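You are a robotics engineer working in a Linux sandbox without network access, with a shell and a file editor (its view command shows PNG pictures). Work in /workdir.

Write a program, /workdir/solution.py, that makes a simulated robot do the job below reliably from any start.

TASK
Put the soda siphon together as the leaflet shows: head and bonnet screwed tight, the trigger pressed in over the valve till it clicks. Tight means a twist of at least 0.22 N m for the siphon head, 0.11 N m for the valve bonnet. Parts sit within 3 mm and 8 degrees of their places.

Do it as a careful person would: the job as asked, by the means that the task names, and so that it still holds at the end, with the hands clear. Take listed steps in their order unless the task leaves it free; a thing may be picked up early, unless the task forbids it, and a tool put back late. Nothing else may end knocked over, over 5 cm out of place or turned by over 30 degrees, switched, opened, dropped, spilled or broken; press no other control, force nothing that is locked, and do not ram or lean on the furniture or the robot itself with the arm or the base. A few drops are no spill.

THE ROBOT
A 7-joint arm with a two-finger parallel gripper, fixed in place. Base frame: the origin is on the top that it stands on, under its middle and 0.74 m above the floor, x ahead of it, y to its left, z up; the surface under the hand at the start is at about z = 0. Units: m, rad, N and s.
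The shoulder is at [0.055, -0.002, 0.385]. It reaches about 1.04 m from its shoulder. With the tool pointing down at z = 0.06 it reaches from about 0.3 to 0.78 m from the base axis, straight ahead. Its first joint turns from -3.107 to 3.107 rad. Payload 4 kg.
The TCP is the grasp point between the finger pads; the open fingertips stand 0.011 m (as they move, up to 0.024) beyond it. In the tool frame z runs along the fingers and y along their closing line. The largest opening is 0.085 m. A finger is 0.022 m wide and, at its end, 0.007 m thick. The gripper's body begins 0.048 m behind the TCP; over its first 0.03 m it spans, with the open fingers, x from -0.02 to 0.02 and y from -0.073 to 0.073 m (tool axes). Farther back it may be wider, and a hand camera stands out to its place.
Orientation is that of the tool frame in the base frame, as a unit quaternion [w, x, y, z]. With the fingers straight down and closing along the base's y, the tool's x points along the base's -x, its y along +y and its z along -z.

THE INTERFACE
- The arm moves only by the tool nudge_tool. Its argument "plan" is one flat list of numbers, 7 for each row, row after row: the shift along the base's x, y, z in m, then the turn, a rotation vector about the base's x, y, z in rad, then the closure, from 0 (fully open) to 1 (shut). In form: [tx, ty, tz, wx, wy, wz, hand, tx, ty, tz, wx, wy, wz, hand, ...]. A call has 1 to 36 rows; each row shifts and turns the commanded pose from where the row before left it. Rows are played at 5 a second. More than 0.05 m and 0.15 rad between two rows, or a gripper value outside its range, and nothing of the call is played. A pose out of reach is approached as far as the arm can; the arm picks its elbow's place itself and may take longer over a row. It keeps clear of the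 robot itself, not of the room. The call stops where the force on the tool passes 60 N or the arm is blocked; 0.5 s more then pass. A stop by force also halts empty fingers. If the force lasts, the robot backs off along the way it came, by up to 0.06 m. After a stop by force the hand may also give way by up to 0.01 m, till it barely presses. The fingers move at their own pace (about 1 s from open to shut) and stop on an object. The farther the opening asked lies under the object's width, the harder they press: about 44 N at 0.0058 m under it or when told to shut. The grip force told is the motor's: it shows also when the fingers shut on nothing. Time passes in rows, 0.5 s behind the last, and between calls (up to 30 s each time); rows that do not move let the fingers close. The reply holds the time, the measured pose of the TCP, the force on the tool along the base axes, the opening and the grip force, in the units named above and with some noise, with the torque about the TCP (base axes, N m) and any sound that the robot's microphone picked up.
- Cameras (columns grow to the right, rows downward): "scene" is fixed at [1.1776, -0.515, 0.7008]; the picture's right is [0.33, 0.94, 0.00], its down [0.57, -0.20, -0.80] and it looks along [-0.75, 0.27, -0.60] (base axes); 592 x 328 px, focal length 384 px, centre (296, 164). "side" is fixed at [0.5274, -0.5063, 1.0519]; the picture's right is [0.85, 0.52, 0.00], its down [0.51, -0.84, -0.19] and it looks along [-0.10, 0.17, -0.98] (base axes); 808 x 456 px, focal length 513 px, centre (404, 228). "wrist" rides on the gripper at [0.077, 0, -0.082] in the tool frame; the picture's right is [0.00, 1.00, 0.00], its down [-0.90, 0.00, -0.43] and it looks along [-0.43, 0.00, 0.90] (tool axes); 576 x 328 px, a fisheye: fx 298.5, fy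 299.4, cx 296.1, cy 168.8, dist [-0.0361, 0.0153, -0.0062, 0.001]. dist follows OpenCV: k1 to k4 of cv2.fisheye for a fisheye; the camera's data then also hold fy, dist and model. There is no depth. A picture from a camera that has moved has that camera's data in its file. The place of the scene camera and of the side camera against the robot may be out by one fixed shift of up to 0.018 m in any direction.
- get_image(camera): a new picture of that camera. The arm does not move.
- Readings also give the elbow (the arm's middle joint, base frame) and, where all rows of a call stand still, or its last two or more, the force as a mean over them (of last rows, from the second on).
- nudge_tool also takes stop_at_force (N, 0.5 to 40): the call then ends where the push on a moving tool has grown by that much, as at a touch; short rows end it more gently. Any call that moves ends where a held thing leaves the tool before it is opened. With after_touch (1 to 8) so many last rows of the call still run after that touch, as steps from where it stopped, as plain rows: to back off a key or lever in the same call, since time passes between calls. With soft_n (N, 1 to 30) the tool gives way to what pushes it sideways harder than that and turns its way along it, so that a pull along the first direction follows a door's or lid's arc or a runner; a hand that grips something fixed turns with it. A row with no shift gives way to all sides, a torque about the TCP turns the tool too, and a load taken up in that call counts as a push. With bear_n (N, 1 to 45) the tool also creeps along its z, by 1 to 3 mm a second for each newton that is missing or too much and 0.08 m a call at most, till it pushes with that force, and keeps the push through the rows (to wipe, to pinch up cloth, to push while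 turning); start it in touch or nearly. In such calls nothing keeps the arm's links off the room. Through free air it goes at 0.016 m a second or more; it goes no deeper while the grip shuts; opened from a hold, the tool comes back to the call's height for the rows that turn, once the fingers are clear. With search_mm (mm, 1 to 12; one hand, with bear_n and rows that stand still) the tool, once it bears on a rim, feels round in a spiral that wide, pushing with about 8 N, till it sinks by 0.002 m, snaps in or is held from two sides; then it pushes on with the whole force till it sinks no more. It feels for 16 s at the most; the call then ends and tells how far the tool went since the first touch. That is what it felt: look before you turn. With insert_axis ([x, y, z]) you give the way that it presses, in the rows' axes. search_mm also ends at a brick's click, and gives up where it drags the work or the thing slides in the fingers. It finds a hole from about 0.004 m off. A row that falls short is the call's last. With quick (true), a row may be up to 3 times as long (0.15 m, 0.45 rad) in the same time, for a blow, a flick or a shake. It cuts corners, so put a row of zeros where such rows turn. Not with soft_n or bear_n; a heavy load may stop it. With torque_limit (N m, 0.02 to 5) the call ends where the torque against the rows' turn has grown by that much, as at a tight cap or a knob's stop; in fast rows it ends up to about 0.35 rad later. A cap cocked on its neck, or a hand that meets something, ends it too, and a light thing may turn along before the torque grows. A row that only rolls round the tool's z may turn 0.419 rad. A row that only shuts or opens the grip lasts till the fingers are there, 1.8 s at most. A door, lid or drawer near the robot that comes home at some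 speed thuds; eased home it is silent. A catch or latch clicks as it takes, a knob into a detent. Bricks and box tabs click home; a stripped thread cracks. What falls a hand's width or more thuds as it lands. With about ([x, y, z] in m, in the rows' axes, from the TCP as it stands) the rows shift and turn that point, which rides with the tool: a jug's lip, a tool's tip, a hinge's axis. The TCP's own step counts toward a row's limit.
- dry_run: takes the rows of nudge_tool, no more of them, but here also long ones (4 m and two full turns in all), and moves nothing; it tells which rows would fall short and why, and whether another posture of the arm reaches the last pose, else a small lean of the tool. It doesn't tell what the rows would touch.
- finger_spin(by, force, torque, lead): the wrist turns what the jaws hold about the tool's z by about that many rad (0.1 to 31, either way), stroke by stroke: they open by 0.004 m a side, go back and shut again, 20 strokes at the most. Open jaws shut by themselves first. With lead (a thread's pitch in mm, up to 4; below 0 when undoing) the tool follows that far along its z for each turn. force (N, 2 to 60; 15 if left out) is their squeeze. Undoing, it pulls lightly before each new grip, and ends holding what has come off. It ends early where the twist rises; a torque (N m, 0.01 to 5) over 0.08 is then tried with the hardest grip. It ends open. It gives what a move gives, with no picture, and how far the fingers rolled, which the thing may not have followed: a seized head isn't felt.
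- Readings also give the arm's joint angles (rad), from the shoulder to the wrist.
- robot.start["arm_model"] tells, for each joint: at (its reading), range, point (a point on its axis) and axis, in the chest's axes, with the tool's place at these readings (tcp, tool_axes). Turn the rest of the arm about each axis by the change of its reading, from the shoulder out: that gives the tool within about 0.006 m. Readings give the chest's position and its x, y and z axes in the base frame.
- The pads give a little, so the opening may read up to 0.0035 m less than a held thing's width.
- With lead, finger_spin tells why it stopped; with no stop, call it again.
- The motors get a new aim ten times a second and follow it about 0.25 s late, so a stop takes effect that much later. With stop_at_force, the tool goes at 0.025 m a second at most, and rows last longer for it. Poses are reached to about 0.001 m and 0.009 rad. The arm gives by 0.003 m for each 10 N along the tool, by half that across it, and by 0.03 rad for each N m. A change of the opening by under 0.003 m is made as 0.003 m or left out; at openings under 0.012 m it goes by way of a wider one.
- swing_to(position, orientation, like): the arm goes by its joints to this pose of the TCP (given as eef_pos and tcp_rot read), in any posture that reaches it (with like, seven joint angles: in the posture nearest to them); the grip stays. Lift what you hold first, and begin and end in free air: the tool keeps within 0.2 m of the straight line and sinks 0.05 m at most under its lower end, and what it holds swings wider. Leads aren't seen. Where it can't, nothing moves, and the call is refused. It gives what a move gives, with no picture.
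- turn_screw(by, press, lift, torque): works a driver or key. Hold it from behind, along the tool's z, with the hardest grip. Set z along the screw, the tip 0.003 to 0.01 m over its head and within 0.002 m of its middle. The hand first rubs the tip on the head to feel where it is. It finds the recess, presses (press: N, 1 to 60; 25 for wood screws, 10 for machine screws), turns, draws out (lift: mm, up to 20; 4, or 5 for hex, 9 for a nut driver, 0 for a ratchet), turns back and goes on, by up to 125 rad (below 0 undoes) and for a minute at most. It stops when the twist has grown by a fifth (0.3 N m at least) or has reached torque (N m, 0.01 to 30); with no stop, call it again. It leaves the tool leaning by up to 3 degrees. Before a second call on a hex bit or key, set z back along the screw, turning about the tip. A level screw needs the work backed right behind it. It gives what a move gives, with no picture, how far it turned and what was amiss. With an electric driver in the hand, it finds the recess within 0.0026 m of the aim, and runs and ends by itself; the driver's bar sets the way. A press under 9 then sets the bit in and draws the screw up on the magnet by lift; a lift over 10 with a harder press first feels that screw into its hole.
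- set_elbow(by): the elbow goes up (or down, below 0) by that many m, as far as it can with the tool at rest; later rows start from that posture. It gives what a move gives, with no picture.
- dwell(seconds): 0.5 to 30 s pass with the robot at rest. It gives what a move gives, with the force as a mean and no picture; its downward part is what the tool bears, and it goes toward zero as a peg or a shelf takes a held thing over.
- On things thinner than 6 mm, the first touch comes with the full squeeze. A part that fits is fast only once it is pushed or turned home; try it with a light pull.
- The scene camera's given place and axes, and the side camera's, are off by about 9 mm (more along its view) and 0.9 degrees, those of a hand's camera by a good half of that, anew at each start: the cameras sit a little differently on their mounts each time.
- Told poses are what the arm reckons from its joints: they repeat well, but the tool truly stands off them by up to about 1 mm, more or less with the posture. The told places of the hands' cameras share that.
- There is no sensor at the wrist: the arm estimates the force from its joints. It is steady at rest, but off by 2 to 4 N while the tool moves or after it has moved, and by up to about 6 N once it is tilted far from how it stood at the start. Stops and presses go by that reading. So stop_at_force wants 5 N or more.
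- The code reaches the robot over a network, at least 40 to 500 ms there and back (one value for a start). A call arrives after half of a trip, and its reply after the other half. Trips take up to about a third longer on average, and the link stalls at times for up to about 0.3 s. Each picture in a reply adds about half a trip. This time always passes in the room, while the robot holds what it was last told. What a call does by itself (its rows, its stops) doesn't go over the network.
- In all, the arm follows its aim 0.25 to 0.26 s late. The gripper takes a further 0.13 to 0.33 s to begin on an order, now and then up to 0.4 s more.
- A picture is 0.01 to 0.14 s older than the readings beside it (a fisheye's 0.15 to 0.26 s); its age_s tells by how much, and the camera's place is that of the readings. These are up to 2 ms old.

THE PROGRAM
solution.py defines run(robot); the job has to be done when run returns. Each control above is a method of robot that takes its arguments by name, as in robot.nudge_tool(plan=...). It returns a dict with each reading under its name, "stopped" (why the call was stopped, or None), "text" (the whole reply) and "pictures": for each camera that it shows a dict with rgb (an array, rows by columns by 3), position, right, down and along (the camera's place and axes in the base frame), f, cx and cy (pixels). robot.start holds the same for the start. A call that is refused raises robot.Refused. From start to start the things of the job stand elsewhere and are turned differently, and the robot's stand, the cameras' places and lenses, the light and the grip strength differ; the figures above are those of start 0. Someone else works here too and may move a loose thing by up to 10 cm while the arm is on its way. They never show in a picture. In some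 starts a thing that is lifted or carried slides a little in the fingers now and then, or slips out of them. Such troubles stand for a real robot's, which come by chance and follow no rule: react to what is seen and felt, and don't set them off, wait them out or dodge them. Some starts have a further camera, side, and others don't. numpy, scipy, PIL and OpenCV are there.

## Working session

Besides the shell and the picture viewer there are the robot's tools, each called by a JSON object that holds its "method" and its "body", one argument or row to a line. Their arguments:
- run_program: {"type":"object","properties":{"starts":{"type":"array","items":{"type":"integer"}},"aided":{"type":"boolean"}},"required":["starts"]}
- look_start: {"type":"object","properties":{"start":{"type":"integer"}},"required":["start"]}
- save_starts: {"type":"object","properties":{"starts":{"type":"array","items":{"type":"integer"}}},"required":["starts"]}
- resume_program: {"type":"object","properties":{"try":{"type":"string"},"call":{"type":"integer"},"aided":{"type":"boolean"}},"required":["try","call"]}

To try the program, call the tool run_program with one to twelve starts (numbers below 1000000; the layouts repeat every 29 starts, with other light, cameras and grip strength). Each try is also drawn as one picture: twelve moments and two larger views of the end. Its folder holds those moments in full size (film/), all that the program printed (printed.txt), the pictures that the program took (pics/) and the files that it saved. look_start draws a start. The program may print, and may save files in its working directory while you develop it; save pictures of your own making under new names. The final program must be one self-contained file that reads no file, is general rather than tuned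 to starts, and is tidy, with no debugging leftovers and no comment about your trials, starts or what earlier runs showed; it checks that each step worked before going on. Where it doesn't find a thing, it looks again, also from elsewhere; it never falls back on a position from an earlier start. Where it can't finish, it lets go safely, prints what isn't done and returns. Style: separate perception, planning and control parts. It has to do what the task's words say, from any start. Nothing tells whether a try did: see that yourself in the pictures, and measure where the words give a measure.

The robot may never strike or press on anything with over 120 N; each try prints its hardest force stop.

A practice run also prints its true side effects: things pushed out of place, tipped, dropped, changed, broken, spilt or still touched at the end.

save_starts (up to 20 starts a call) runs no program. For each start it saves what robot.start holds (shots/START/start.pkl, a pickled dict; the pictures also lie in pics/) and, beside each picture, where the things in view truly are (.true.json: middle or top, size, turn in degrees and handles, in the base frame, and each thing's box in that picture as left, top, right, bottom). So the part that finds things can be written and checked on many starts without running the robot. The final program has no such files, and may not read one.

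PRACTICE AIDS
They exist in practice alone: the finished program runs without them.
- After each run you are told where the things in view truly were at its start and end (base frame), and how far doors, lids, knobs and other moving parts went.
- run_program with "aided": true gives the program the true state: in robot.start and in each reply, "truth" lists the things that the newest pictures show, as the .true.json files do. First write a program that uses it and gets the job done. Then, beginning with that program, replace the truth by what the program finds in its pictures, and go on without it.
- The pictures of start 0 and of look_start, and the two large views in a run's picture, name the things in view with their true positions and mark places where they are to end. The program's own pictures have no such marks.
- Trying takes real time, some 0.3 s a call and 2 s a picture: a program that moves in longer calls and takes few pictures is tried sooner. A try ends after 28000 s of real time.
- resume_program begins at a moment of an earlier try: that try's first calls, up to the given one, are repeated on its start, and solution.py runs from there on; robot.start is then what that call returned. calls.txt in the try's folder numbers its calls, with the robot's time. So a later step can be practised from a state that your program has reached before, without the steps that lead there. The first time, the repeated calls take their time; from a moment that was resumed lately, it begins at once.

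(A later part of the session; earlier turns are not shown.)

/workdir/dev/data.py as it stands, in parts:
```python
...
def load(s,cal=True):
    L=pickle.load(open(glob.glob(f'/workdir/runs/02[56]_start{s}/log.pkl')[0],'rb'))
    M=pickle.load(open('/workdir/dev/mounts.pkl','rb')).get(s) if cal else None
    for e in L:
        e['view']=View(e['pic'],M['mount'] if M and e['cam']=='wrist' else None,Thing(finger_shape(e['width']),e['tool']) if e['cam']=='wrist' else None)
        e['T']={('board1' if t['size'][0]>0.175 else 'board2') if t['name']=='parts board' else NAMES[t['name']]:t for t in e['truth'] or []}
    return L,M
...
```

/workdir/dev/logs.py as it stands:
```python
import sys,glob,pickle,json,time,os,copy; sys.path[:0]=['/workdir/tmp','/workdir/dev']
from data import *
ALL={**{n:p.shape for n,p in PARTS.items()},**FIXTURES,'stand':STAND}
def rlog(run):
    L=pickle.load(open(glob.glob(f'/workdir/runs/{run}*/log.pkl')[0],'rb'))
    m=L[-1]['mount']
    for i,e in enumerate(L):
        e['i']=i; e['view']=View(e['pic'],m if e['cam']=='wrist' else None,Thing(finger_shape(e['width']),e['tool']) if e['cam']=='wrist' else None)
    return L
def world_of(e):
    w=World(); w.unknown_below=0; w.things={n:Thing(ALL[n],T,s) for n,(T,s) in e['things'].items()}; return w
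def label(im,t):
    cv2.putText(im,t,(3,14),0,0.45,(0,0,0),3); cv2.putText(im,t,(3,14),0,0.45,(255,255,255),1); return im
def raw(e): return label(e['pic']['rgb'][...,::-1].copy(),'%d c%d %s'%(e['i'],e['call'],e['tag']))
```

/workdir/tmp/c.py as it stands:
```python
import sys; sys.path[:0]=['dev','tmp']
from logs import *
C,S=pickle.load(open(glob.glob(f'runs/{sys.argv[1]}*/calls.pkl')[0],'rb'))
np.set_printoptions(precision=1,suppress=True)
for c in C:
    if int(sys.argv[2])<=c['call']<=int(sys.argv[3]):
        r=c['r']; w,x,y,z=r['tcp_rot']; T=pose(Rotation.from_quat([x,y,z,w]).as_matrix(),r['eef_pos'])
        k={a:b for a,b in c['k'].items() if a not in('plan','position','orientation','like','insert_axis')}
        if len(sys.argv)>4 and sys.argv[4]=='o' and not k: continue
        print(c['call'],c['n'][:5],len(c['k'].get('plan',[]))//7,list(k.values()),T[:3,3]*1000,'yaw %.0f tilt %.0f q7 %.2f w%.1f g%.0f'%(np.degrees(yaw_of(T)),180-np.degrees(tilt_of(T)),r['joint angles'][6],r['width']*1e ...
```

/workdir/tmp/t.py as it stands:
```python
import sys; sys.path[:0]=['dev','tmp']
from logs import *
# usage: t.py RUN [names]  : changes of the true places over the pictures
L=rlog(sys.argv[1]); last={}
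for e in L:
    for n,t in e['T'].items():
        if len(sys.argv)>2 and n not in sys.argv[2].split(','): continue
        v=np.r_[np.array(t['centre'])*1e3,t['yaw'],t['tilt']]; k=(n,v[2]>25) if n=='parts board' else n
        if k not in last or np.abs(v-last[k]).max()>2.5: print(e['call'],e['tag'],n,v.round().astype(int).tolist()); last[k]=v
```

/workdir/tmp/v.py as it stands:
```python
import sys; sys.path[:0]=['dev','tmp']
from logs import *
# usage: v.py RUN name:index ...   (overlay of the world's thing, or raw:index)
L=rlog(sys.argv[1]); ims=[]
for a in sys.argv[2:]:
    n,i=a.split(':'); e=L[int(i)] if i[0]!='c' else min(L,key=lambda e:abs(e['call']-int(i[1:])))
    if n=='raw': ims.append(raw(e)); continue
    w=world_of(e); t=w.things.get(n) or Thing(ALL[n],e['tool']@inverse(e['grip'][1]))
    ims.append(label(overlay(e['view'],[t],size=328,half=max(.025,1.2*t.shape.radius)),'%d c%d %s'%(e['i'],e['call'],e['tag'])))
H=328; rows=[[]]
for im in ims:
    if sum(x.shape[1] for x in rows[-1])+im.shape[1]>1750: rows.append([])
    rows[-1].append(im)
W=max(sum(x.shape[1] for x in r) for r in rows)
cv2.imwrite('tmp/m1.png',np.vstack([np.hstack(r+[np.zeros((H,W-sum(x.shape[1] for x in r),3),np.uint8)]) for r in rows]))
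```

{"method": "run_program", "body": {
  "starts": [90,91,92,93,94,95,96,97,98,99,100,101],
  "aided": true
}}

```text
start 90: the program ran to its end; ended at 902 s after 357 calls; force stops 0; side effects: none; picture: runs/044_start90/film.png
truly, at the start (base frame, m): dip tube middle [0.83, -0.09, 0.078], turned 153.0 degrees; neck seal middle [0.776, -0.063, 0.027], turned 153.0 degrees; valve stem middle [0.527, -0.097, 0.023], turned -138.0 degrees; valve spring middle [0.386, -0.14, 0.012], turned 20.0 degrees; siphon head middle [0.515, 0.093, 0.016], turned -48.0 degrees; valve bonnet middle [0.373, 0.145, 0.011], turned 173.0 degrees; siphon trigger middle [0.287, -0.142, 0.007], turned -1.0 degrees
truly, at the end (base frame, m): dip tube middle [0.55, -0.009, 0.106], turned 21.0 degrees; neck seal middle [0.55, -0.009, 0.16], turned 53.0 degrees; valve stem middle [0.55, -0.01, 0.2], turned -127.0 degrees; valve spring middle [0.549, -0.01, 0.196], turned 105.0 degrees; siphon head middle [0.561, -0.007, 0.172], turned 18.0 degrees; valve bonnet middle [0.55, -0.01, 0.203], turned -171.0 degrees; siphon trigger middle [0.517, -0.02, 0.206], turned 14.0 degrees; siphon bottle middle [0.55, -0.01, 0.078], turned 180.0 degrees; parts board middle [0.31, -0.05, 0.017], turned 180.0 degrees; leaflet middle [0.668, -0.294, 0.133], turned 177.0 degrees
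The trigger: the fingers closed to 0.0 mm on it.
The siphon is put together.

start 91: the program ran to its end; ended at 1577 s after 654 calls; force stops 0; side effects: none; picture: runs/044_start91/film.png
truly, at the start (base frame, m): dip tube middle [0.174, -0.206, 0.078], turned 1.0 degrees; neck seal middle [0.234, -0.205, 0.027], turned 1.0 degrees; valve stem middle [0.543, -0.422, 0.023], turned 0.0 degrees; valve spring middle [0.463, -0.319, 0.012], turned -139.0 degrees; siphon head middle [0.626, -0.348, 0.016], turned 65.0 degrees; valve bonnet middle [0.379, -0.308, 0.011], turned -153.0 degrees; siphon trigger middle [0.769, -0.432, 0.007], turned 140.0 degrees; leaflet middle [0.557, 0.043, 0.133], turned 7.0 degrees; siphon bottle middle [0.5, -0.24, 0.078], turned 0.0 degrees; parts board middle [0.74, -0.2, 0.017], turned 0.0 degrees
truly, at the end (base frame, m): dip tube middle [0.5, -0.241, 0.106], turned 26.0 degrees; neck seal middle [0.5, -0.242, 0.16], turned 43.0 degrees; valve stem middle [0.5, -0.24, 0.2], turned 177.0 degrees; valve spring middle [0.5, -0.241, 0.196], turned 35.0 degrees; siphon head middle [0.491, -0.233, 0.172], turned 139.0 degrees; valve bonnet middle [0.5, -0.241, 0.203], turned 69.0 degrees; siphon trigger middle [0.526, -0.264, 0.206], turned 137.0 degrees; siphon bottle middle [0.5, -0.241, 0.078], turned 0.0 degrees; leaflet middle [0.557, 0.043, 0.133], turned 7.0 degrees; parts board middle [0.74, -0.2, 0.017], turned 0.0 degrees
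The spring: the fingers closed to 9.9 mm on it.
The trigger: it doesn't go in.
The trigger: it doesn't go in.
The trigger: it doesn't go in.
The trigger: it doesn't go in.
The trigger: it doesn't go in.
The siphon is put together.

start 92: the program ran to its end; ended at 949 s after 373 calls; force stops 0; side effects: none; picture: runs/044_start92/film.png
truly, at the start (base frame, m): dip tube middle [0.209, -0.197, 0.078], turned 31.0 degrees; neck seal middle [0.261, -0.166, 0.027], turned 31.0 degrees; valve stem middle [0.517, -0.026, 0.023], turned 111.0 degrees; valve spring middle [0.751, -0.194, 0.012], turned 136.0 degrees; siphon head middle [0.845, -0.174, 0.016], turned -84.0 degrees; valve bonnet middle [0.44, -0.346, 0.011], turned -55.0 degrees; siphon trigger middle [0.682, -0.278, 0.019], turned -140.0 degrees; siphon bottle middle [0.45, -0.14, 0.078], turned 0.0 degrees; parts board middle [0.626, -0.229, 0.017], turned -19.0 degrees; parts board middle [0.261, -0.166, 0.036], turned 31.0 degrees
truly, at the end (base frame, m): dip tube middle [0.45, -0.14, 0.106], turned 45.0 degrees; neck seal middle [0.451, -0.14, 0.16], turned 46.0 degrees; valve stem middle [0.45, -0.14, 0.2], turned -111.0 degrees; siphon head middle [0.44, -0.135, 0.172], turned 150.0 degrees; valve bonnet middle [0.45, -0.14, 0.203], turned 168.0 degrees; siphon trigger middle [0.48, -0.158, 0.206], turned 148.0 degrees; siphon bottle middle [0.45, -0.14, 0.078], turned 0.0 degrees; parts board middle [0.626, -0.229, 0.017], turned -19.0 degrees; leaflet middle [0.389, 0.131, 0.133], turned 1.0 degrees; parts board middle [0.261, -0.166, 0.036], turned 31.0 degrees
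The bonnet: it slipped out of the fingers.
The siphon is put together.

start 93: the program ran to its end; ended at 810 s after 332 calls; force stops 0; side effects: none; picture: runs/044_start93/film.png
truly, at the start (base frame, m): dip tube middle [0.831, 0.051, 0.078], turned -179.0 degrees; neck seal middle [0.771, 0.05, 0.027], turned -179.0 degrees; valve stem middle [0.732, -0.039, 0.023], turned 76.0 degrees; valve spring middle [0.609, 0.021, 0.012], turned 81.0 degrees; siphon head middle [0.319, 0.188, 0.016], turned 157.0 degrees; valve bonnet middle [0.444, -0.094, 0.011], turned -138.0 degrees; siphon trigger middle [0.46, 0.131, 0.007], turned -165.0 degrees; siphon bottle middle [0.5, 0.04, 0.078], turned 180.0 degrees
truly, at the end (base frame, m): dip tube middle [0.501, 0.04, 0.106], turned 11.0 degrees; neck seal middle [0.501, 0.04, 0.16], turned 41.0 degrees; valve stem middle [0.5, 0.039, 0.2], turned 88.0 degrees; siphon head middle [0.511, 0.043, 0.172], turned 15.0 degrees; valve bonnet middle [0.5, 0.04, 0.203], turned -120.0 degrees; siphon trigger middle [0.466, 0.031, 0.206], turned 15.0 degrees; siphon bottle middle [0.5, 0.04, 0.078], turned 179.0 degrees; leaflet middle [0.55, -0.251, 0.133], turned -176.0 degrees; parts board middle [0.26, 0.0, 0.017], turned 180.0 degrees
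The siphon is put together.

start 94: the program ran to its end; ended at 941 s after 367 calls; force stops 0; side effects: none; picture: runs/044_start94/film.png
truly, at the start (base frame, m): dip tube middle [0.021, -0.238, 0.078], turned -32.0 degrees; neck seal middle [0.072, -0.27, 0.027], turned -32.0 degrees; valve stem middle [0.133, -0.262, 0.035], turned -113.0 degrees; valve spring middle [0.264, -0.597, 0.012], turned -109.0 degrees; siphon head middle [0.431, -0.73, 0.016], turned 114.0 degrees; valve bonnet middle [0.155, -0.555, 0.011], turned -83.0 degrees; siphon trigger middle [0.376, -0.47, 0.007], turned 26.0 degrees; parts board middle [0.072, -0.27, 0.036], turned -32.0 degrees; siphon bottle middle [0.255, -0.453, 0.078], turned -45.0 degrees
truly, at the end (base frame, m): dip tube middle [0.255, -0.453, 0.106], turned -13.0 degrees; neck seal middle [0.255, -0.453, 0.16], turned 40.0 degrees; valve stem middle [0.254, -0.453, 0.2], turned -77.0 degrees; valve spring middle [0.255, -0.453, 0.196], turned 57.0 degrees; siphon head middle [0.254, -0.441, 0.172], turned 93.0 degrees; valve bonnet middle [0.255, -0.453, 0.203], turned 49.0 degrees; siphon trigger middle [0.256, -0.488, 0.206], turned 91.0 degrees; siphon bottle middle [0.255, -0.453, 0.078], turned -46.0 degrees; leaflet middle [0.436, -0.214, 0.133], turned -53.0 degrees; parts board middle [0.453, -0.594, 0.017], turned -45.0 degrees
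The stem: it slipped out of the fingers.
The siphon is put together.

start 95: the program ran to its end; ended at 730 s after 249 calls; force stops 0; side effects: sif head on the floor; picture: runs/044_start95/film.png
truly, at the start (base frame, m): dip tube middle [0.208, -0.304, 0.078], turned -18.0 degrees; neck seal middle [0.265, -0.323, 0.027], turned -18.0 degrees; valve stem middle [0.351, -0.321, 0.035], turned 16.0 degrees; valve spring middle [0.676, -0.377, 0.012], turned 101.0 degrees; siphon head middle [0.453, -0.408, 0.016], turned -25.0 degrees; valve bonnet middle [0.608, -0.192, 0.011], turned -32.0 degrees; siphon trigger middle [0.607, -0.341, 0.007], turned 50.0 degrees; parts board middle [0.265, -0.323, 0.036], turned -18.0 degrees; siphon bottle middle [0.5, -0.24, 0.078], turned 0.0 degrees
truly, at the end (base frame, m): dip tube middle [0.5, -0.241, 0.106], turned 29.0 degrees; neck seal middle [0.5, -0.241, 0.161], turned 2.0 degrees; valve stem middle [0.351, -0.321, 0.035], turned 16.0 degrees; valve spring middle [0.676, -0.377, 0.012], turned 101.0 degrees; siphon head middle [-0.364, -1.54, -0.722], turned -122.0 degrees; valve bonnet middle [0.608, -0.192, 0.011], turned -32.0 degrees; siphon trigger middle [0.607, -0.341, 0.007], turned 50.0 degrees; parts board middle [0.74, -0.2, 0.017], turned 0.0 degrees
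The head: it slipped out of the fingers.
The head: it wasn't found.
The head: it wasn't found.
Not finished: the head couldn't be fitted. Still to be fitted: head, stem, spring, bonnet, trigger.

start 96: the program ran to its end; ended at 818 s after 317 calls; force stops 0; side effects: none; picture: runs/044_start96/film.png
truly, at the start (base frame, m): dip tube middle [0.163, -0.252, 0.078], turned -21.0 degrees; neck seal middle [0.219, -0.273, 0.027], turned -21.0 degrees; valve stem middle [0.069, -0.338, 0.023], turned 88.0 degrees; valve spring middle [0.27, -0.142, 0.012], turned -106.0 degrees; siphon head middle [0.485, -0.392, 0.016], turned -66.0 degrees; valve bonnet middle [0.499, -0.283, 0.011], turned -14.0 degrees; siphon trigger middle [0.694, -0.31, 0.007], turned 123.0 degrees; leaflet middle [0.487, 0.037, 0.133], turned 3.0 degrees; parts board middle [0.64, -0.2, 0.017], turned 0.0 degrees; siphon bottle middle [0.4, -0.24, 0.078], turned 0.0 degrees
truly, at the end (base frame, m): dip tube middle [0.4, -0.24, 0.106], turned 7.0 degrees; neck seal middle [0.4, -0.24, 0.16], turned 32.0 degrees; valve stem middle [0.4, -0.241, 0.2], turned -119.0 degrees; valve spring middle [0.401, -0.24, 0.196], turned -77.0 degrees; siphon head middle [0.391, -0.233, 0.172], turned 139.0 degrees; valve bonnet middle [0.4, -0.24, 0.203], turned 102.0 degrees; siphon trigger middle [0.426, -0.263, 0.206], turned 140.0 degrees; siphon bottle middle [0.4, -0.24, 0.078], turned 1.0 degrees; leaflet middle [0.487, 0.037, 0.133], turned 3.0 degrees; parts board middle [0.219, -0.273, 0.036], turned -21.0 degrees; parts board middle [0.64, -0.2, 0.017], turned 0.0 degrees
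The siphon is put together.

start 97: the program ran to its end; ended at 877 s after 354 calls; force stops 0; side effects: none; picture: runs/044_start97/film.png
truly, at the start (base frame, m): dip tube middle [0.163, -0.261, 0.078], turned 33.0 degrees; neck seal middle [0.213, -0.228, 0.027], turned 33.0 degrees; valve stem middle [0.219, -0.291, 0.023], turned -114.0 degrees; valve spring middle [0.745, -0.36, 0.012], turned 0.0 degrees; siphon head middle [0.321, -0.407, 0.016], turned -32.0 degrees; valve bonnet middle [0.504, -0.165, 0.011], turned -54.0 degrees; siphon trigger middle [0.703, -0.32, 0.007], turned 160.0 degrees; leaflet middle [0.457, 0.032, 0.133], turned 8.0 degrees; siphon bottle middle [0.4, -0.24, 0.078], turned 0.0 degrees; parts board middle [0.64, -0.2, 0.017], turned 0.0 degrees
truly, at the end (base frame, m): dip tube middle [0.4, -0.24, 0.106], turned 40.0 degrees; neck seal middle [0.4, -0.239, 0.16], turned 40.0 degrees; valve stem middle [0.4, -0.24, 0.2], turned 8.0 degrees; valve spring middle [0.399, -0.239, 0.196], turned 159.0 degrees; siphon head middle [0.391, -0.233, 0.172], turned 141.0 degrees; valve bonnet middle [0.4, -0.24, 0.203], turned 178.0 degrees; siphon trigger middle [0.427, -0.262, 0.206], turned 141.0 degrees; siphon bottle middle [0.4, -0.24, 0.078], turned 1.0 degrees; leaflet middle [0.457, 0.032, 0.133], turned 8.0 degrees; parts board middle [0.213, -0.228, 0.036], turned 33.0 degrees; parts board middle [0.64, -0.2, 0.017], turned 0.0 degrees
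The trigger: the fingers met something on their way to it.
The siphon is put together.

start 98: the program ran to its end; ended at 781 s after 329 calls; force stops 0; side effects: none; picture: runs/044_start98/film.png
truly, at the start (base frame, m): dip tube middle [0.117, -0.308, 0.078], turned 34.0 degrees; neck seal middle [0.167, -0.275, 0.027], turned 34.0 degrees; valve stem middle [0.216, -0.295, 0.035], turned -116.0 degrees; valve spring middle [0.789, -0.24, 0.012], turned 99.0 degrees; siphon head middle [0.393, -0.299, 0.016], turned -24.0 degrees; valve bonnet middle [0.53, -0.301, 0.011], turned 114.0 degrees; siphon trigger middle [0.581, -0.21, 0.007], turned -111.0 degrees; parts board middle [0.167, -0.275, 0.036], turned 34.0 degrees; siphon bottle middle [0.4, -0.14, 0.078], turned 0.0 degrees
truly, at the end (base frame, m): dip tube middle [0.4, -0.14, 0.106], turned 96.0 degrees; neck seal middle [0.401, -0.141, 0.16], turned 162.0 degrees; valve stem middle [0.399, -0.141, 0.2], turned -84.0 degrees; valve spring middle [0.4, -0.141, 0.196], turned -62.0 degrees; siphon head middle [0.39, -0.136, 0.172], turned 157.0 degrees; valve bonnet middle [0.4, -0.14, 0.203], turned 121.0 degrees; siphon trigger middle [0.432, -0.154, 0.206], turned 159.0 degrees; siphon bottle middle [0.4, -0.14, 0.078], turned -1.0 degrees; leaflet middle [0.383, 0.139, 0.133], turned 8.0 degrees; parts board middle [0.64, -0.1, 0.017], turned 0.0 degrees
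The siphon is put together.

start 99: the program ran to its end; ended at 941 s after 418 calls; force stops 0; side effects: sif bonnet on the floor; picture: runs/044_start99/film.png
truly, at the start (base frame, m): dip tube middle [0.822, 0.181, 0.078], turned -168.0 degrees; neck seal middle [0.763, 0.169, 0.027], turned -168.0 degrees; valve stem middle [0.563, 0.097, 0.023], turned -30.0 degrees; valve spring middle [0.3, 0.276, 0.012], turned 145.0 degrees; siphon head middle [0.443, 0.33, 0.016], turned 45.0 degrees; valve bonnet middle [0.246, 0.375, 0.011], turned 28.0 degrees; siphon trigger middle [0.168, 0.345, 0.007], turned -13.0 degrees; siphon bottle middle [0.55, 0.19, 0.078], turned 180.0 degrees; parts board middle [0.31, 0.15, 0.017], turned 180.0 degrees
truly, at the end (base frame, m): dip tube middle [0.549, 0.19, 0.106], turned 11.0 degrees; neck seal middle [0.549, 0.19, 0.16], turned 143.0 degrees; valve stem middle [0.55, 0.19, 0.2], turned 15.0 degrees; valve spring middle [0.551, 0.19, 0.196], turned 166.0 degrees; siphon head middle [0.557, 0.198, 0.172], turned 49.0 degrees; valve bonnet middle [-0.002, 0.47, -0.724], turned -113.0 degrees; siphon trigger middle [0.168, 0.345, 0.007], turned -13.0 degrees; leaflet middle [0.637, -0.115, 0.133], turned 168.0 degrees
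The bonnet: the fingers closed to 24.0 mm on it.
The bonnet: it slipped out of the fingers.
The bonnet: it wasn't found.
The bonnet: it wasn't found.
Not finished: the bonnet couldn't be fitted. Still to be fitted: bonnet, trigger.

start 100: the program ran to its end; ended at 1086 s after 400 calls; force stops 0; side effects: none; picture: runs/044_start100/film.png
truly, at the start (base frame, m): dip tube middle [0.24, -0.409, 0.078], turned 35.0 degrees; neck seal middle [0.289, -0.375, 0.027], turned 35.0 degrees; valve stem middle [0.253, -0.347, 0.035], turned 37.0 degrees; valve spring middle [0.586, -0.218, 0.012], turned -54.0 degrees; siphon head middle [0.546, -0.329, 0.016], turned -106.0 degrees; valve bonnet middle [0.653, -0.339, 0.011], turned 135.0 degrees; siphon trigger middle [0.676, -0.433, 0.007], turned -92.0 degrees; parts board middle [0.289, -0.375, 0.036], turned 35.0 degrees; siphon bottle middle [0.45, -0.24, 0.078], turned 0.0 degrees
truly, at the end (base frame, m): dip tube middle [0.451, -0.24, 0.106], turned 42.0 degrees; neck seal middle [0.451, -0.241, 0.16], turned 47.0 degrees; valve stem middle [0.45, -0.241, 0.2], turned -149.0 degrees; valve spring middle [0.45, -0.24, 0.196], turned 129.0 degrees; siphon head middle [0.44, -0.235, 0.172], turned 152.0 degrees; valve bonnet middle [0.45, -0.24, 0.203], turned -14.0 degrees; siphon trigger middle [0.481, -0.256, 0.206], turned 152.0 degrees; siphon bottle middle [0.45, -0.24, 0.078], turned -1.0 degrees; leaflet middle [0.482, 0.053, 0.133], turned 14.0 degrees; parts board middle [0.69, -0.2, 0.017], turned 0.0 degrees; parts board middle [0.289, -0.375, 0.036], turned 35.0 degrees
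The head: it slipped out of the fingers.
The bonnet: it no longer lies where it was seen.
The siphon is put together.

start 101: the program ran to its end; ended at 904 s after 364 calls; force stops 0; side effects: none; picture: runs/044_start101/film.png
truly, at the start (base frame, m): dip tube middle [0.278, -0.252, 0.078], turned -12.0 degrees; neck seal middle [0.336, -0.265, 0.027], turned -12.0 degrees; valve stem middle [0.485, -0.272, 0.023], turned -114.0 degrees; valve spring middle [0.551, -0.316, 0.012], turned -150.0 degrees; siphon head middle [0.62, -0.298, 0.016], turned 84.0 degrees; valve bonnet middle [0.619, -0.168, 0.011], turned -14.0 degrees; siphon trigger middle [0.786, -0.106, 0.018], turned -173.0 degrees; leaflet middle [0.549, 0.172, 0.133], turned 12.0 degrees; siphon bottle middle [0.5, -0.14, 0.078], turned 0.0 degrees; parts board middle [0.786, -0.137, 0.017], turned -25.0 degrees
truly, at the end (base frame, m): dip tube middle [0.5, -0.14, 0.106], turned 26.0 degrees; neck seal middle [0.5, -0.141, 0.16], turned 11.0 degrees; valve stem middle [0.499, -0.141, 0.2], turned 64.0 degrees; valve spring middle [0.5, -0.14, 0.196], turned 1.0 degrees; siphon head middle [0.49, -0.135, 0.172], turned 150.0 degrees; valve bonnet middle [0.5, -0.14, 0.203], turned 146.0 degrees; siphon trigger middle [0.53, -0.158, 0.206], turned 152.0 degrees; siphon bottle middle [0.5, -0.14, 0.078], turned -1.0 degrees; leaflet middle [0.549, 0.172, 0.133], turned 12.0 degrees; parts board middle [0.336, -0.265, 0.036], turned -12.0 degrees
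The stem: it slipped out of the fingers.
The siphon is put together.
```

```bash
cd /workdir && grep -n "head" runs/044_start95/trace.txt | head -14 | cut -c1-200; echo; grep -n "bonnet\|SETB" runs/044_start99/trace.txt | head -30 | cut -c1-200; python tmp/t.py 044_start95 head | head; python tmp/t.py 044_start99 bonnet | head -20
```

```text
27:[91 259s] note head q1.65 n2 err[-0.1  0.4  0.6] tilt 99/100 yaw -24/-25
28:[91 259s] locate head at [ 452.9 -407.6   16.6]
29:[91 259s] transfer head a80 back0 up0 tilt24 g0.0 c2.1
34:[104 296s]     locate:head swing  [ 476.8 -392.1  293.6] F [-0.2, 1.9, 1.6] tz 0.11 w32.8 ['heard: thud, thud, thud, thud']
35:[108 308s] note head q-1.00 n2 -
36:[113 322s] note head q-1.00 n2 -
37:[118 338s] note head q0.89 n2 err[ 269.3 1246.1  751. ] tilt 180/101 yaw 1/-122
38:[124 357s] note head q-1.00 n2 -
39:[124 357s] note head q-1.00 n1 -
40:[129 372s] note head q-1.00 n2 -
41:[133 385s] note head q-1.00 n2 -
42:[138 409s] note head q-0.33 n2 -
43:[144 429s] note head q-1.00 n2 -
44:[151 444s] note head q1.19 n2 err[ 807.1 1402.3  751. ] tilt 180/101 yaw 0/-122

72:[249 558s] note bonnet q1.47 n2 err[-0.2  0.2 -0.1] tilt 0/0
73:[249 558s] locate bonnet at [245.8 375.2  10.9]
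74:[249 558s] transfer bonnet a0 back0 up0 tilt0 g0.0 c0.8
76:[259 572s] SETBACK in pick the fingers closed to 24.0 mm on it
77:[268 588s] note bonnet q1.60 n2 err[-0.4 -0.2 -0.1] tilt 0/0
78:[268 588s] note bonnet q1.58 n1 err[-0.3 -0.1 -0.1] tilt 0/0
79:[277 604s] note bonnet q1.51 n2 err[-0.2 -0.1 -0.1] tilt 0/0
80:[277 604s] locate bonnet at [253.8 312.9  10.9]
81:[277 604s] transfer bonnet a0 back0 up0 tilt0 g0.0 c1.3
85:[288 625s] SETBACK in insert it slipped out of the fingers
86:[289 627s]     inspect:bonnet swing  [563.5 182.1 288.8] F [1.6, 0.1, -1.6] tz -0.05 w23.2 ['heard: thud, thud']
88:[292 633s] on_siphon bonnet q-0.26 NONE
90:[296 642s] on_siphon bonnet q-0.27 NONE
91:[296 642s] state_of bonnet loose
92:[300 651s] note bonnet q0.24 n2 -
93:[304 657s] note bonnet q0.40 n2 -
94:[308 667s] note bonnet q0.49 n2 -
95:[313 685s] note bonnet q0.26 n2 -
96:[318 696s] note bonnet q-1.00 n2 -
97:[324 715s] note bonnet q0.05 n2 -
98:[329 728s] note bonnet q0.67 n2 err[ 829.3 -278.2  752.1] tilt 90/90
99:[336 741s] note bonnet q-1.00 n2 -
100:[336 741s] note bonnet q-1.00 n1 -
103:[343 760s] note bonnet q0.50 n2 -
104:[350 774s] note bonnet q-1.00 n2 -
105:[354 780s] note bonnet q-1.00 n2 -
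106:[354 780s] SETBACK in locate it wasn't found
108:[359 793s] on_siphon bonnet q-0.25 NONE
110:[364 810s] on_siphon bonnet q-0.21 NONE
111:[364 810s] state_of bonnet loose
3 survey head [453, -408, 16, -25, 100]
105 locate:head head [-364, -1540, -722, -122, 101]
3 survey bonnet [246, 375, 11, 28, 0]
263 locate:bonnet bonnet [254, 313, 11, 28, 0]
290 inspect:bonnet bonnet [88, 667, -721, -173, 80]
292 inspect:bonnet bonnet [-2, 470, -724, -113, 90]
```

```bash
cd /workdir && for s in 90 97; do grep -n "trigger\|SETB\|confirm" runs/044_start$s/trace.txt | tail -24 | cut -c1-170; echo; done; sed -n '/state_of bonnet home/,$p' runs/044_start91/trace.txt | head -50 | cut -c1-170
```

```text
15:[61 183s] confirm q1.51 err[ 0.3 -0.3 -0.7] tilt 0/0
28:[101 257s] confirm q1.48 err[ 0.  -0.6 -1.4] tilt 99/100 yaw -49/-48
49:[195 472s] confirm q1.55 err[ 0.6  0.3 -0.3] tilt 0/0
58:[225 535s] confirm q1.47 err[-0.2 -0.6 -0.3] tilt 0/0
69:[260 606s] confirm q1.57 err[ 0.9 -0.2 -0.1] tilt 0/0
85:[299 788s] note trigger q1.31 n2 err[-1.4 -0.1 -0.5] tilt 90/90 yaw -1/-1
86:[299 788s] locate trigger at [ 285.6 -142.1    6.5]
87:[299 788s] transfer trigger a108 back4 up0 tilt18 g0.2 c2.5
88:[304 800s] confirm q1.24 err[-62.2  -6.3  -0.5] tilt 90/90 yaw -1/-2
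89:[309 808s] SETBACK in pick the fingers closed to 0.0 mm on it
90:[317 820s] note trigger q1.29 n2 err[-0.6 -0.1 -0.5] tilt 90/90 yaw -2/-2
91:[317 820s] note trigger q1.17 n1 err[-0.1 -0.3 -0.5] tilt 90/90 yaw -2/-2
92:[325 835s] note trigger q1.31 n2 err[-0.9  0.1 -0.5] tilt 90/90 yaw -2/-2
93:[325 835s] locate trigger at [ 354.1 -134.9    6.5]
94:[325 835s] transfer trigger a108 back4 up2 tilt18 g0.3 c2.2
95:[329 840s] confirm q1.19 err[-1.3  0.6 -0.5] tilt 90/90 yaw -2/-2
97:[337 857s] held trigger moved [-0.4 -0.1  0.2] rot [-0.1 -0.8 -0.3] e0.70 err[-1.4 -0.8 -0.3] tilt 1/1 yaw 14/15
100:[345 873s] on_siphon trigger q1.37 off [0.2 0.4 0.4] err[-1.8  0.2 -1.2] tilt 1/0 yaw 14/14
101:[345 873s] state_of trigger home
102:[349 882s]     press_trigger nudge stop_a=6 [519.6 -19.4 258.8] F [0.0, -0.8, 1.7] tz 0.03 w0.0 ['stopped in row 10: force']
103:[350 886s]     press_trigger nudge bear_n=12 [520.  -19.5 258.6] F [-3.1, -0.2, 12.2] tz 0.07 w0.0 []
104:[351 889s]     press_trigger nudge bear_n=25 [520.4 -19.5 257.6] F [-6.4, -0.5, 25.9] tz 0.08 w0.0 ['heard: snap']
105:[356 899s] on_siphon trigger q1.39 off [ 1.2 -1.5 -0.7] err[-1.2 -0.8 -0.4] tilt 1/0 yaw 14/14
106:[356 899s] state_of trigger home

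62:[219 518s] confirm q1.68 err[-1.5 -0.4 -0.3] tilt 0/0
71:[250 586s] confirm q1.63 err[-0.7  0.1 -0.1] tilt 0/0
86:[288 760s] note trigger q1.53 n2 err[ 0.1  0.4 -0.5] tilt 90/90 yaw 160/160
87:[288 760s] locate trigger at [ 703.1 -319.6    6.5]
88:[288 760s] transfer trigger a100 back4 up0 tilt10 g0.2 c2.3
89:[293 767s] confirm q1.51 err[ 0.4  0.6 -0.5] tilt 90/90 yaw 160/160
91:[296 773s] SETBACK in pick the fingers met something on their way to it
92:[304 787s] note trigger q1.40 n2 err[ 1.4 -1.1 -0.5] tilt 90/90 yaw 162/162
93:[304 787s] note trigger q1.51 n1 err[ 1.7 -1.1 -0.5] tilt 90/90 yaw 162/162
94:[312 802s] note trigger q1.56 n2 err[ 0.7  0.3 -0.5] tilt 90/90 yaw 162/162
95:[312 802s] locate trigger at [ 784.7 -346.7    6.5]
96:[312 802s] transfer trigger a120 back8 up0 tilt30 g1.3 c3.7
97:[316 808s] confirm q1.53 err[ 0.5  0.9 -0.5] tilt 90/90 yaw 162/162
99:[327 828s] held trigger moved [-0.3  0.1  0.5] rot [ 0.4  1.  -0.4] e0.47 err[0.7 0.8 0.8] tilt 0/0 yaw 141/142
101:[329 829s] held trigger moved [ 0.5 -0.1 -0.2] rot [-0.4 -3.8  0.1] e0.54 err[0.3 0.1 1.1] tilt 1/0 yaw 146/143
103:[331 830s] held trigger moved [-0.1 -0.1 -0.5] rot [ 0.5 -1.5  0.2] e0.59 err[ 0.2 -0.3  1.1] tilt 1/1 yaw 143/140
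107:[341 846s] on_siphon trigger q1.18 off [-0.5  0.6  0.6] err[ 0.2 -0.9 -1.1] tilt 1/0 yaw 141/141
108:[341 846s] state_of trigger home
109:[345 855s]     press_trigger nudge stop_a=6 [ 423.7 -260.8  258.7] F [4.5, 1.1, -1.3] tz 0.21 w0.0 ['stopped in row 10: force']
110:[346 859s]     press_trigger nudge bear_n=12 [ 424.  -260.9  258.5] F [2.5, 2.4, 13.5] tz 0.18 w0.0 []
111:[347 862s]     press_trigger nudge bear_n=25 [ 424.9 -261.   258.3] F [0.5, 3.9, 24.8] tz 0.18 w0.0 []
112:[348 866s]     press_trigger nudge bear_n=38 [ 425.7 -260.9  257.6] F [-2.0, 5.9, 39.2] tz 0.17 w0.0 ['heard: snap']
113:[353 874s] on_siphon trigger q1.28 off [0.7 0.9 0. ] err[ 1.2 -0.5  0.4] tilt 1/0 yaw 141/141
114:[353 874s] state_of trigger home

[325 822s] state_of bonnet home
[332 839s] note trigger q1.63 n2 err[ 1.5 -0.8 -0.5] tilt 90/90 yaw 141/140
[332 839s] locate trigger at [ 770.5 -432.8    6.5]
[332 839s] transfer trigger NONE
[332 839s] stopover up [ 0.5 -0.   0.8] cpu 6
[337 855s] confirm q1.58 err[ 0.2  0.6 -0.5] tilt 90/90 yaw 141/140
[341 861s] pick w9.2 f35
[348 886s] held trigger moved [-1.1  0.5  4.8] rot [-0.5  8.6 -0.5] e0.73 err[ 1.2 -0.9  0.5] tilt 31/32 yaw 145/145
[350 888s] held trigger moved [0.1 0.2 0.2] rot [-0.2  0.  -0.1] e0.74 err[ 1.3 -0.8  0.1] tilt 32/33 yaw 135/135
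[352 893s]     lay_down nudge stop_a=6 [ 315.  -368.3   66.8] F [-0.4, 1.7, 1.3] tz -0.51 w8.8 ['stopped in row 16: force']
[362 914s] note trigger q1.33 n2 err[ 1.6 -0.2 -1.1] tilt 32/30 yaw 160/159
[362 914s] locate trigger at [ 331.6 -377.2   22.9]
[362 914s] transfer trigger a80 back-4 up0 tilt22 g0.3 c0.9
[366 922s] confirm q1.52 err[ 1.3 -0.1 -1.1] tilt 32/30 yaw 160/159
[370 928s] pick w13.9 f35
[374 934s] held trigger moved [ 1.6 -0.4 -5.6] rot [-0.1 13.3 -0.1] e0.62 err[ 1.9 -0.9  5.5] tilt 13/2 yaw 137/136
[374 934s] drift bonnet [0. 0. 0.]
[376 936s] held trigger moved [0.4 0.1 0.4] rot [ 0.4 -1.   0. ] e0.63 err[ 2.7 -1.8  4.4] tilt 1/11 yaw 137/137
[376 936s] drift bonnet [-0.1 -0.6 -0. ]
[378 937s] held trigger moved [0.  0.1 0.3] rot [ 0.3 -1.2 -0. ] e0.62 err[ 2.5 -1.6  4.5] tilt 1/10 yaw 137/136
[378 937s] drift bonnet [-0.1 -0.3 -0. ]
[380 941s]     insert nudge stop_a=6 [ 522.4 -260.   255.3] F [1.4, 2.4, 2.4] tz -0.13 w13.9 ['stopped in row 7: force']
[381 942s]     insert nudge stop_a=7 [ 522.5 -260.1  255.3] F [1.1, 2.0, 2.3] tz -0.13 w13.9 ['stopped in row 4: force']
[382 959s]     insert nudge bear_n=8,search=3 [ 522.5 -260.9  255.1] F [3.1, 3.3, 7.9] tz -0.1 w13.9 ['the tool went since the first touch: [0.0, -0.0008, -0.0002]']
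[385 961s] held trigger moved [0.1 0.1 0.1] rot [0.1 0.  0. ] e0.58 err[ 3.1 -2.4  4.5] tilt 0/8 yaw 136/136
[385 961s] drift bonnet [-0.  -0.5 -0. ]
[387 965s]     insert nudge stop_a=6 [ 522.  -260.4  255.1] F [0.3, 1.6, 2.4] tz -0.21 w13.9 ['stopped in row 7: force']
[388 966s]     insert nudge stop_a=7 [ 522.  -260.3  255.1] F [0.3, 1.8, 2.5] tz -0.21 w13.9 ['stopped in row 4: force']
[389 983s]     insert nudge bear_n=8,search=4 [ 522.2 -261.4  254.3] F [3.1, -0.9, 8.7] tz -0.08 w13.9 ['the tool went since the first touch: [0.0003, -0.0009, -0.0006]']
[392 985s] held trigger moved [-0.2 -0.2 -0.3] rot [-0.2 -0.1 -0.3] e0.64 err[ 3.2 -1.9  4.4] tilt 0/9 yaw 137/136
[392 985s] drift bonnet [-0.1  0.   0. ]
[394 988s]     insert nudge stop_a=6 [ 521.6 -260.2  254.6] F [0.1, 3.1, 2.2] tz -0.02 w13.9 ['stopped in row 6: force']
[395 990s]     insert nudge stop_a=7 [ 521.6 -260.   254.6] F [-0.1, 1.9, 1.7] tz -0.05 w13.9 ['stopped in row 4: force']
[396 1007s]     insert nudge bear_n=8,search=5 [ 525.4 -258.1  254.3] F [-1.7, 2.6, 10.1] tz -0.11 w13.9 ['the tool went since the first touch: [0.0037, 0.0018, -0.0004]'
[397 1008s] SETBACK in insert it doesn't go in
[401 1014s] held trigger moved [-0.1  0.1 -0. ] rot [-0.3  0.6 -0.1] e0.80 err[ 5.1 -0.   1.9] tilt 32/41 yaw 180/179
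[403 1019s]     lay_down nudge stop_a=6 [ 354.1 -372.5   64.2] F [0.5, 2.5, 2.7] tz 0.23 w13.9 ['stopped in row 14: force']
[411 1039s] note trigger q1.37 n2 err[ 2.2 -0.8 -1.1] tilt 32/30 yaw -179/-180
[411 1039s] locate trigger at [ 335.2 -373.8   22.9]
[411 1039s] transfer trigger a80 back-4 up2 tilt22 g0.4 c1.0
[415 1045s] confirm q1.53 err[ 1.4 -0.7 -1.1] tilt 32/30 yaw -180/-180
[419 1052s] pick w13.9 f35
[423 1058s] held trigger moved [ 1.2  0.2 -5.2] rot [ 0.3 13.7  0.3] e0.59 err[ 2.3 -0.1  5.4] tilt 14/3 yaw 136/137
[423 1058s] drift bonnet [0. 0. 0.]
[425 1060s] held trigger moved [-0.2 -0.2 -0.1] rot [-0.  -0.3 -0.7] e0.62 err[ 2.2 -1.3  4.4] tilt 0/11 yaw 137/137
[425 1060s] drift bonnet [ 0.6 -0.6 -0. ]
[427 1061s] held trigger moved [0.3 0.1 0.1] rot [-0.1  0.5 -0. ] e0.62 err[ 1.9 -1.4  4.8] tilt 0/11 yaw 137/136
[427 1061s] drift bonnet [ 0.7 -0.7 -0. ]
[429 1065s]     insert nudge stop_a=6 [ 522.6 -260.1  255.8] F [0.5, -0.4, 3.4] tz -0.06 w13.9 ['stopped in row 6: force']
[430 1066s]     insert nudge stop_a=7 [ 522.9 -260.3  255.8] F [0.4, 1.3, 1.5] tz 0.01 w13.9 ['stopped in row 4: force']
```

```bash
cd /workdir && python tmp/c.py 044_start95 94 105; echo; python tmp/c.py 044_start99 280 290; python tmp/v.py 044_start91 raw:c366 raw:c374 trigger:c374 trigger:c376 raw:c348 raw:c378; grep -h "transfer trigger\|held trigger" runs/044_start91/trace.txt | cut -c1-150 | awk '/transfer/{print; getline; print}'
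```

```text
94 swing 0 [] [ 452.9 -428.6  113.5] yaw -14 tilt 12 q7 0.67 w55.4 g0 [-1.2, 0.0, 2.5] 0.1 
95 swing 0 [] [ 454.4 -415.8  120.1] yaw -119 tilt 24 q7 -1.07 w55.4 g0 [-1.8, 0.3, 1.2] 0.06 
96 swing 0 [] [ 454.6 -415.4   82.7] yaw -119 tilt 24 q7 -1.06 w56.2 g0 [-1.8, 2.3, 1.6] 0.11 
98 nudge 2 [] [ 453.6 -412.    73.4] yaw -119 tilt 24 q7 -1.06 w56.2 g0 [0.5, 0.4, 0.6] 0.17 
99 nudge 10 [6] [ 451.  -396.1   36.2] yaw -119 tilt 24 q7 -1.05 w55.4 g0 [-0.9, 2.5, 1.6] 0.03 
100 nudge 1 [] [ 450.7 -397.2   36.5] yaw -120 tilt 24 q7 -1.05 w42.1 g37 [-0.9, -0.2, 1.4] 0.06 
101 nudge 4 [] [ 450.5 -396.4   66.1] yaw -120 tilt 24 q7 -1.06 w42.1 g38 [-0.7, 3.2, -0.3] 0.17 
102 swing 0 [] [ 450.2 -394.8  119.9] yaw -120 tilt 24 q7 -1.07 w42.1 g38 [-0.4, 0.3, 0.6] 0.08 
103 swing 0 [] [ 456.7 -368.7  134.7] yaw -90 tilt 20 q7 -0.55 w32.8 g0 [0.9, 0.6, 3.3] 0.24 the held thing left the tool; 
104 swing 0 [] [ 476.8 -392.1  293.6] yaw -60 tilt 3 q7 -0.30 w32.8 g0 [-0.2, 1.9, 1.6] 0.11 

280 swing 0 [] [253.6 312.8  77.1] yaw 60 tilt 0 q7 0.03 w50.0 g0 [1.4, -0.7, 0.0] 0.13 
282 nudge 2 [] [254.  312.2  67.9] yaw 60 tilt 0 q7 0.04 w50.0 g0 [0.8, -1.3, 0.2] 0.13 
283 nudge 10 [6] [254.  312.3  27.5] yaw 60 tilt 0 q7 0.03 w50.0 g0 [0.0, -0.8, -0.5] 0.03 
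284 nudge 1 [] [254.  312.2  27.5] yaw 60 tilt 0 q7 0.03 w32.0 g26 [-0.1, -0.8, -0.4] 0.03 
285 nudge 4 [] [253.9 312.1  57.6] yaw 60 tilt 0 q7 0.03 w32.0 g26 [1.0, 0.8, -1.7] -0.13 
286 swing 0 [] [253.7 312.  120.3] yaw 60 tilt 0 q7 0.03 w32.0 g26 [0.1, 0.7, -2.0] -0.08 
287 swing 0 [] [401.9 250.9 220. ] yaw 107 tilt 0 q7 1.22 w32.0 g26 [0.0, -0.8, -1.5] 0.02 
288 swing 0 [] [498.9 223.5 278.9] yaw 136 tilt 0 q7 1.88 w23.2 g0 [-0.7, -1.5, -1.4] 0.03 the held thing left the tool; 
289 swing 0 [] [563.5 182.1 288.8] yaw 150 tilt 11 q7 2.06 w23.2 g0 [1.6, 0.1, -1.6] -0.05 
[332 839s] transfer trigger NONE
[348 886s] held trigger moved [-1.1  0.5  4.8] rot [-0.5  8.6 -0.5] e0.73 err[ 1.2 -0.9  0.5] tilt 31/32 yaw 145/145
[362 914s] transfer trigger a80 back-4 up0 tilt22 g0.3 c0.9
[374 934s] held trigger moved [ 1.6 -0.4 -5.6] rot [-0.1 13.3 -0.1] e0.62 err[ 1.9 -0.9  5.5] tilt 13/2 yaw 137/136
[411 1039s] transfer trigger a80 back-4 up2 tilt22 g0.4 c1.0
[423 1058s] held trigger moved [ 1.2  0.2 -5.2] rot [ 0.3 13.7  0.3] e0.59 err[ 2.3 -0.1  5.4] tilt 14/3 yaw 136/137
[460 1153s] transfer trigger a72 back-4 up0 tilt14 g0.3 c1.1
[471 1171s] held trigger moved [ 0.9  0.2 -3.5] rot [-0.1 14.3 -0.1] e0.60 err[1.2 0.1 2.6] tilt 14/3 yaw 137/136
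[506 1260s] transfer trigger a72 back-4 up2 tilt14 g0.4 c1.0
[518 1281s] held trigger moved [ 2.6 -0.3 -0.2] rot [-0.   5.1 -0.1] e0.57 err[ 4.1 -3.   5.8] tilt 5/1 yaw 137/137
[555 1374s] transfer trigger a80 back-4 up5 tilt22 g0.4 c1.0
[566 1393s] held trigger moved [ 0.8 -0.  -1.8] rot [0.1 4.3 0.3] e0.49 err[ 2.3 -1.4  2. ] tilt 4/3 yaw 136/136
[615 1501s] transfer trigger a90 back2 up0 tilt0 g0.1 c1.8
[629 1528s] held trigger moved [-4.3  0.  -0.9] rot [-0.5 -0.9 -0.3] e0.79 err[ 1.  -0.9  0.4] tilt 0/0 yaw 135/136
```

View /workdir/tmp/m1.png

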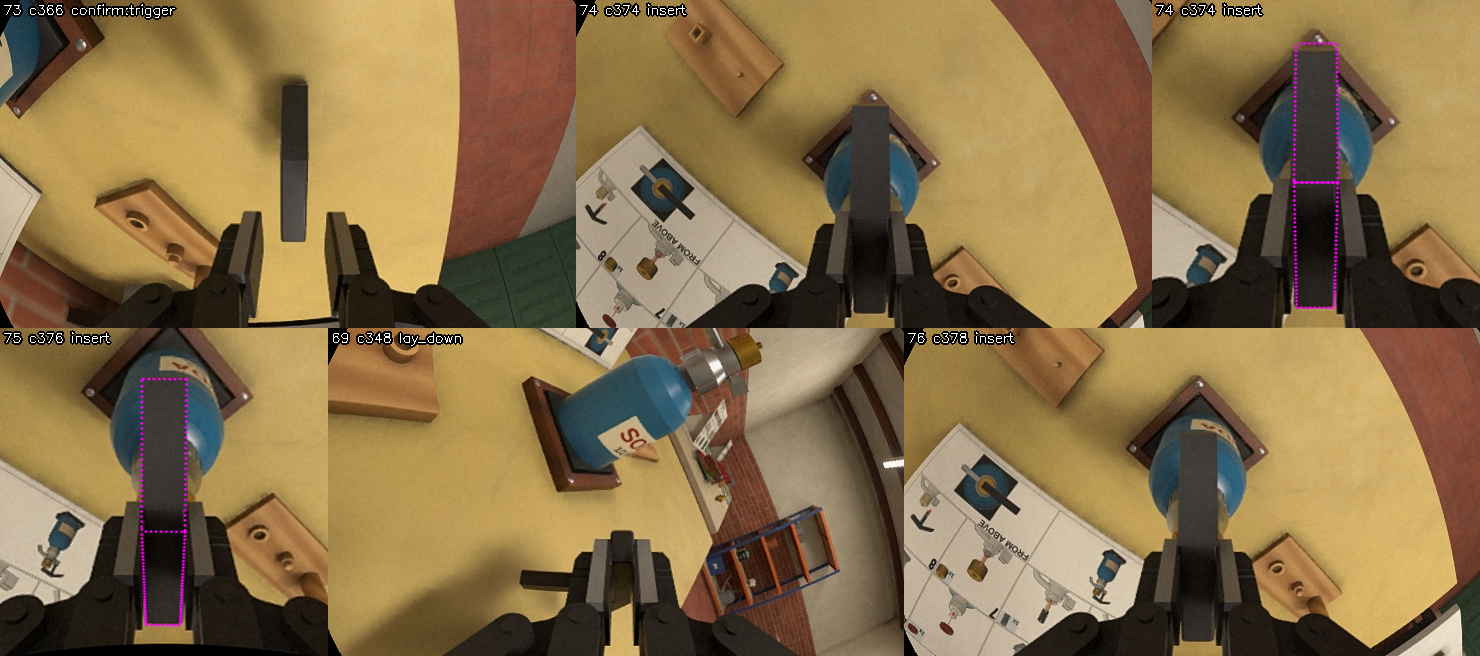

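View /workdir/runs/044_start95/film.png

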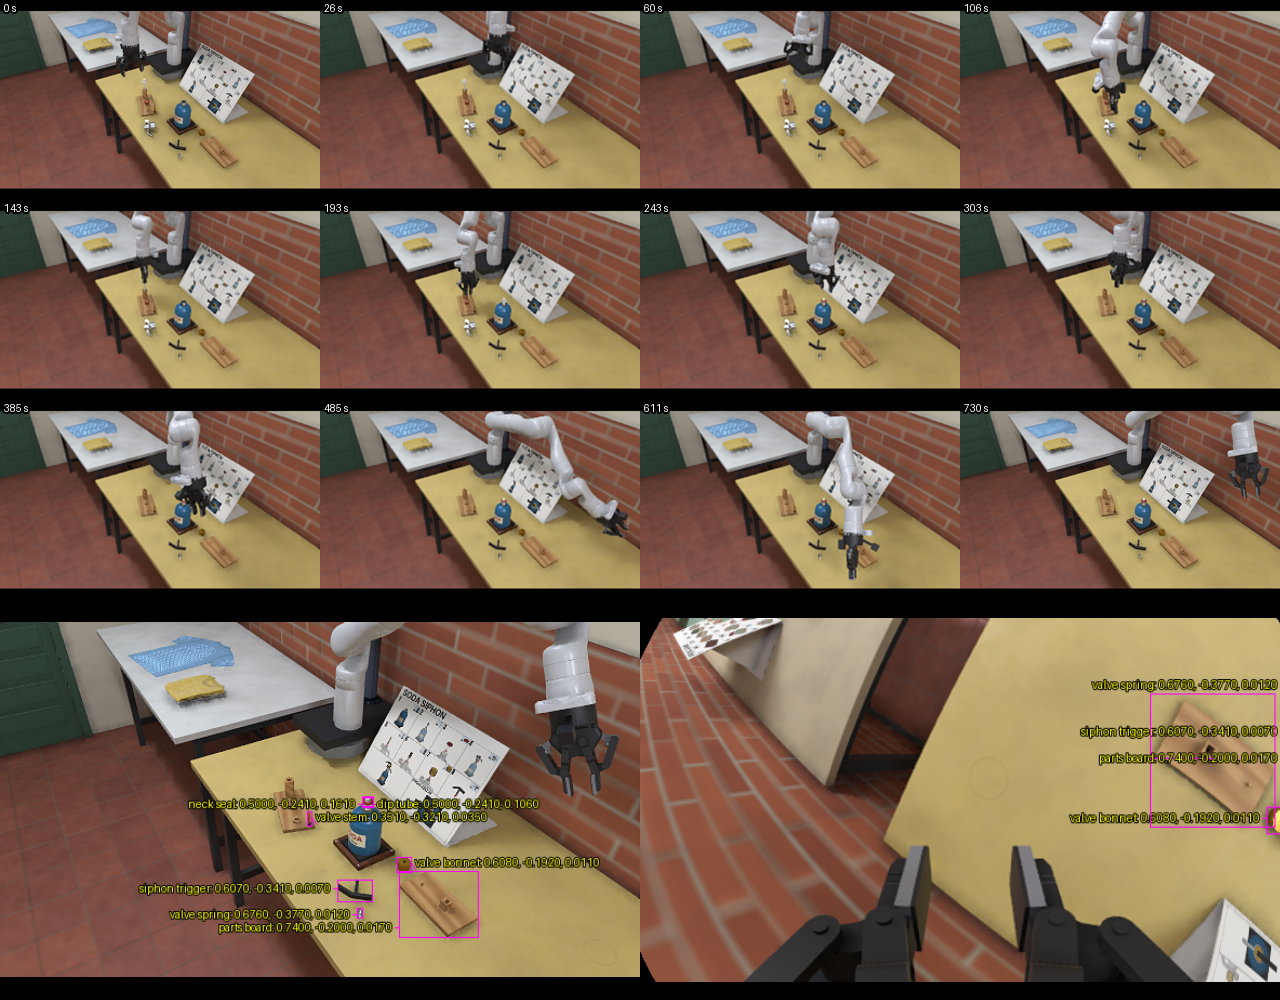

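```bash
cd /workdir && cat > tmp/dr.py <<'E'
# every real drop: where it left the hand, and where it came to rest
import pickle,numpy as np,glob,sys,cv2
np.set_printoptions(precision=0,suppress=True,linewidth=220)
n=0
for d in sorted(sum([glob.glob(f'/workdir/runs/{p}*_start*') for p in sys.argv[1:]],[])):
    try: C,S=pickle.load(open(d+'/calls.pkl','rb'))
    except Exception: continue
    n+=1
    D=[i for i,c in enumerate(C) if 'left the tool' in (c['r']['stopped'] or '')]
    if not D: continue
    L=pickle.load(open(d+'/log.pkl','rb'))
    for i in D:
        c=C[i]; before=[e for e in L if e['call']<c['call'] and e['tag'].startswith('confirm')]
        if not before: continue
        name=before[-1]['tag'].split(':')[1]
        after=[e['T'][name] for e in L if c['call']<e['call']<c['call']+25 and name in e['T']]
        j=max(k for k in range(i) if C[k]['r']['grip_force']<1)+1
        p=np.array(c['r']['eef_pos']); end=np.array(after[min(2,len(after)-1)]['centre']) if after else np.full(3,np.nan)
        o=before[-1].get('outline'); depth=cv2.pointPolygonTest(o.astype(np.float32),(float(p[0]),float(p[1])),True) if o is not None else 0
        way=sum(np.linalg.norm(np.array(C[k+1]['r']['eef_pos'])-C[k]['r']['eef_pos']) for k in range(j,i))
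        print(d.split('/')[-1].ljust(12),name.ljust(7),c['n'][:5],'at',p*1e3,'edge %.0f'%(depth*1e3),'->',(end-p*[1,1,0])*1e3,'FLOOR' if end[2]<-.1 else '')
print(n,'tries')
E
python tmp/dr.py 02 030 031 032 033 035 038 040 041 044
```

```text
Traceback (most recent call last):
  File "/workdir/tmp/dr.py", line 11, in <module>
    L=pickle.load(open(d+'/log.pkl','rb'))
                  ~~~~^^^^^^^^^^^^^^^^^^^
FileNotFoundError: [Errno 2] No such file or directory: '/workdir/runs/029_start2/log.pkl'
```

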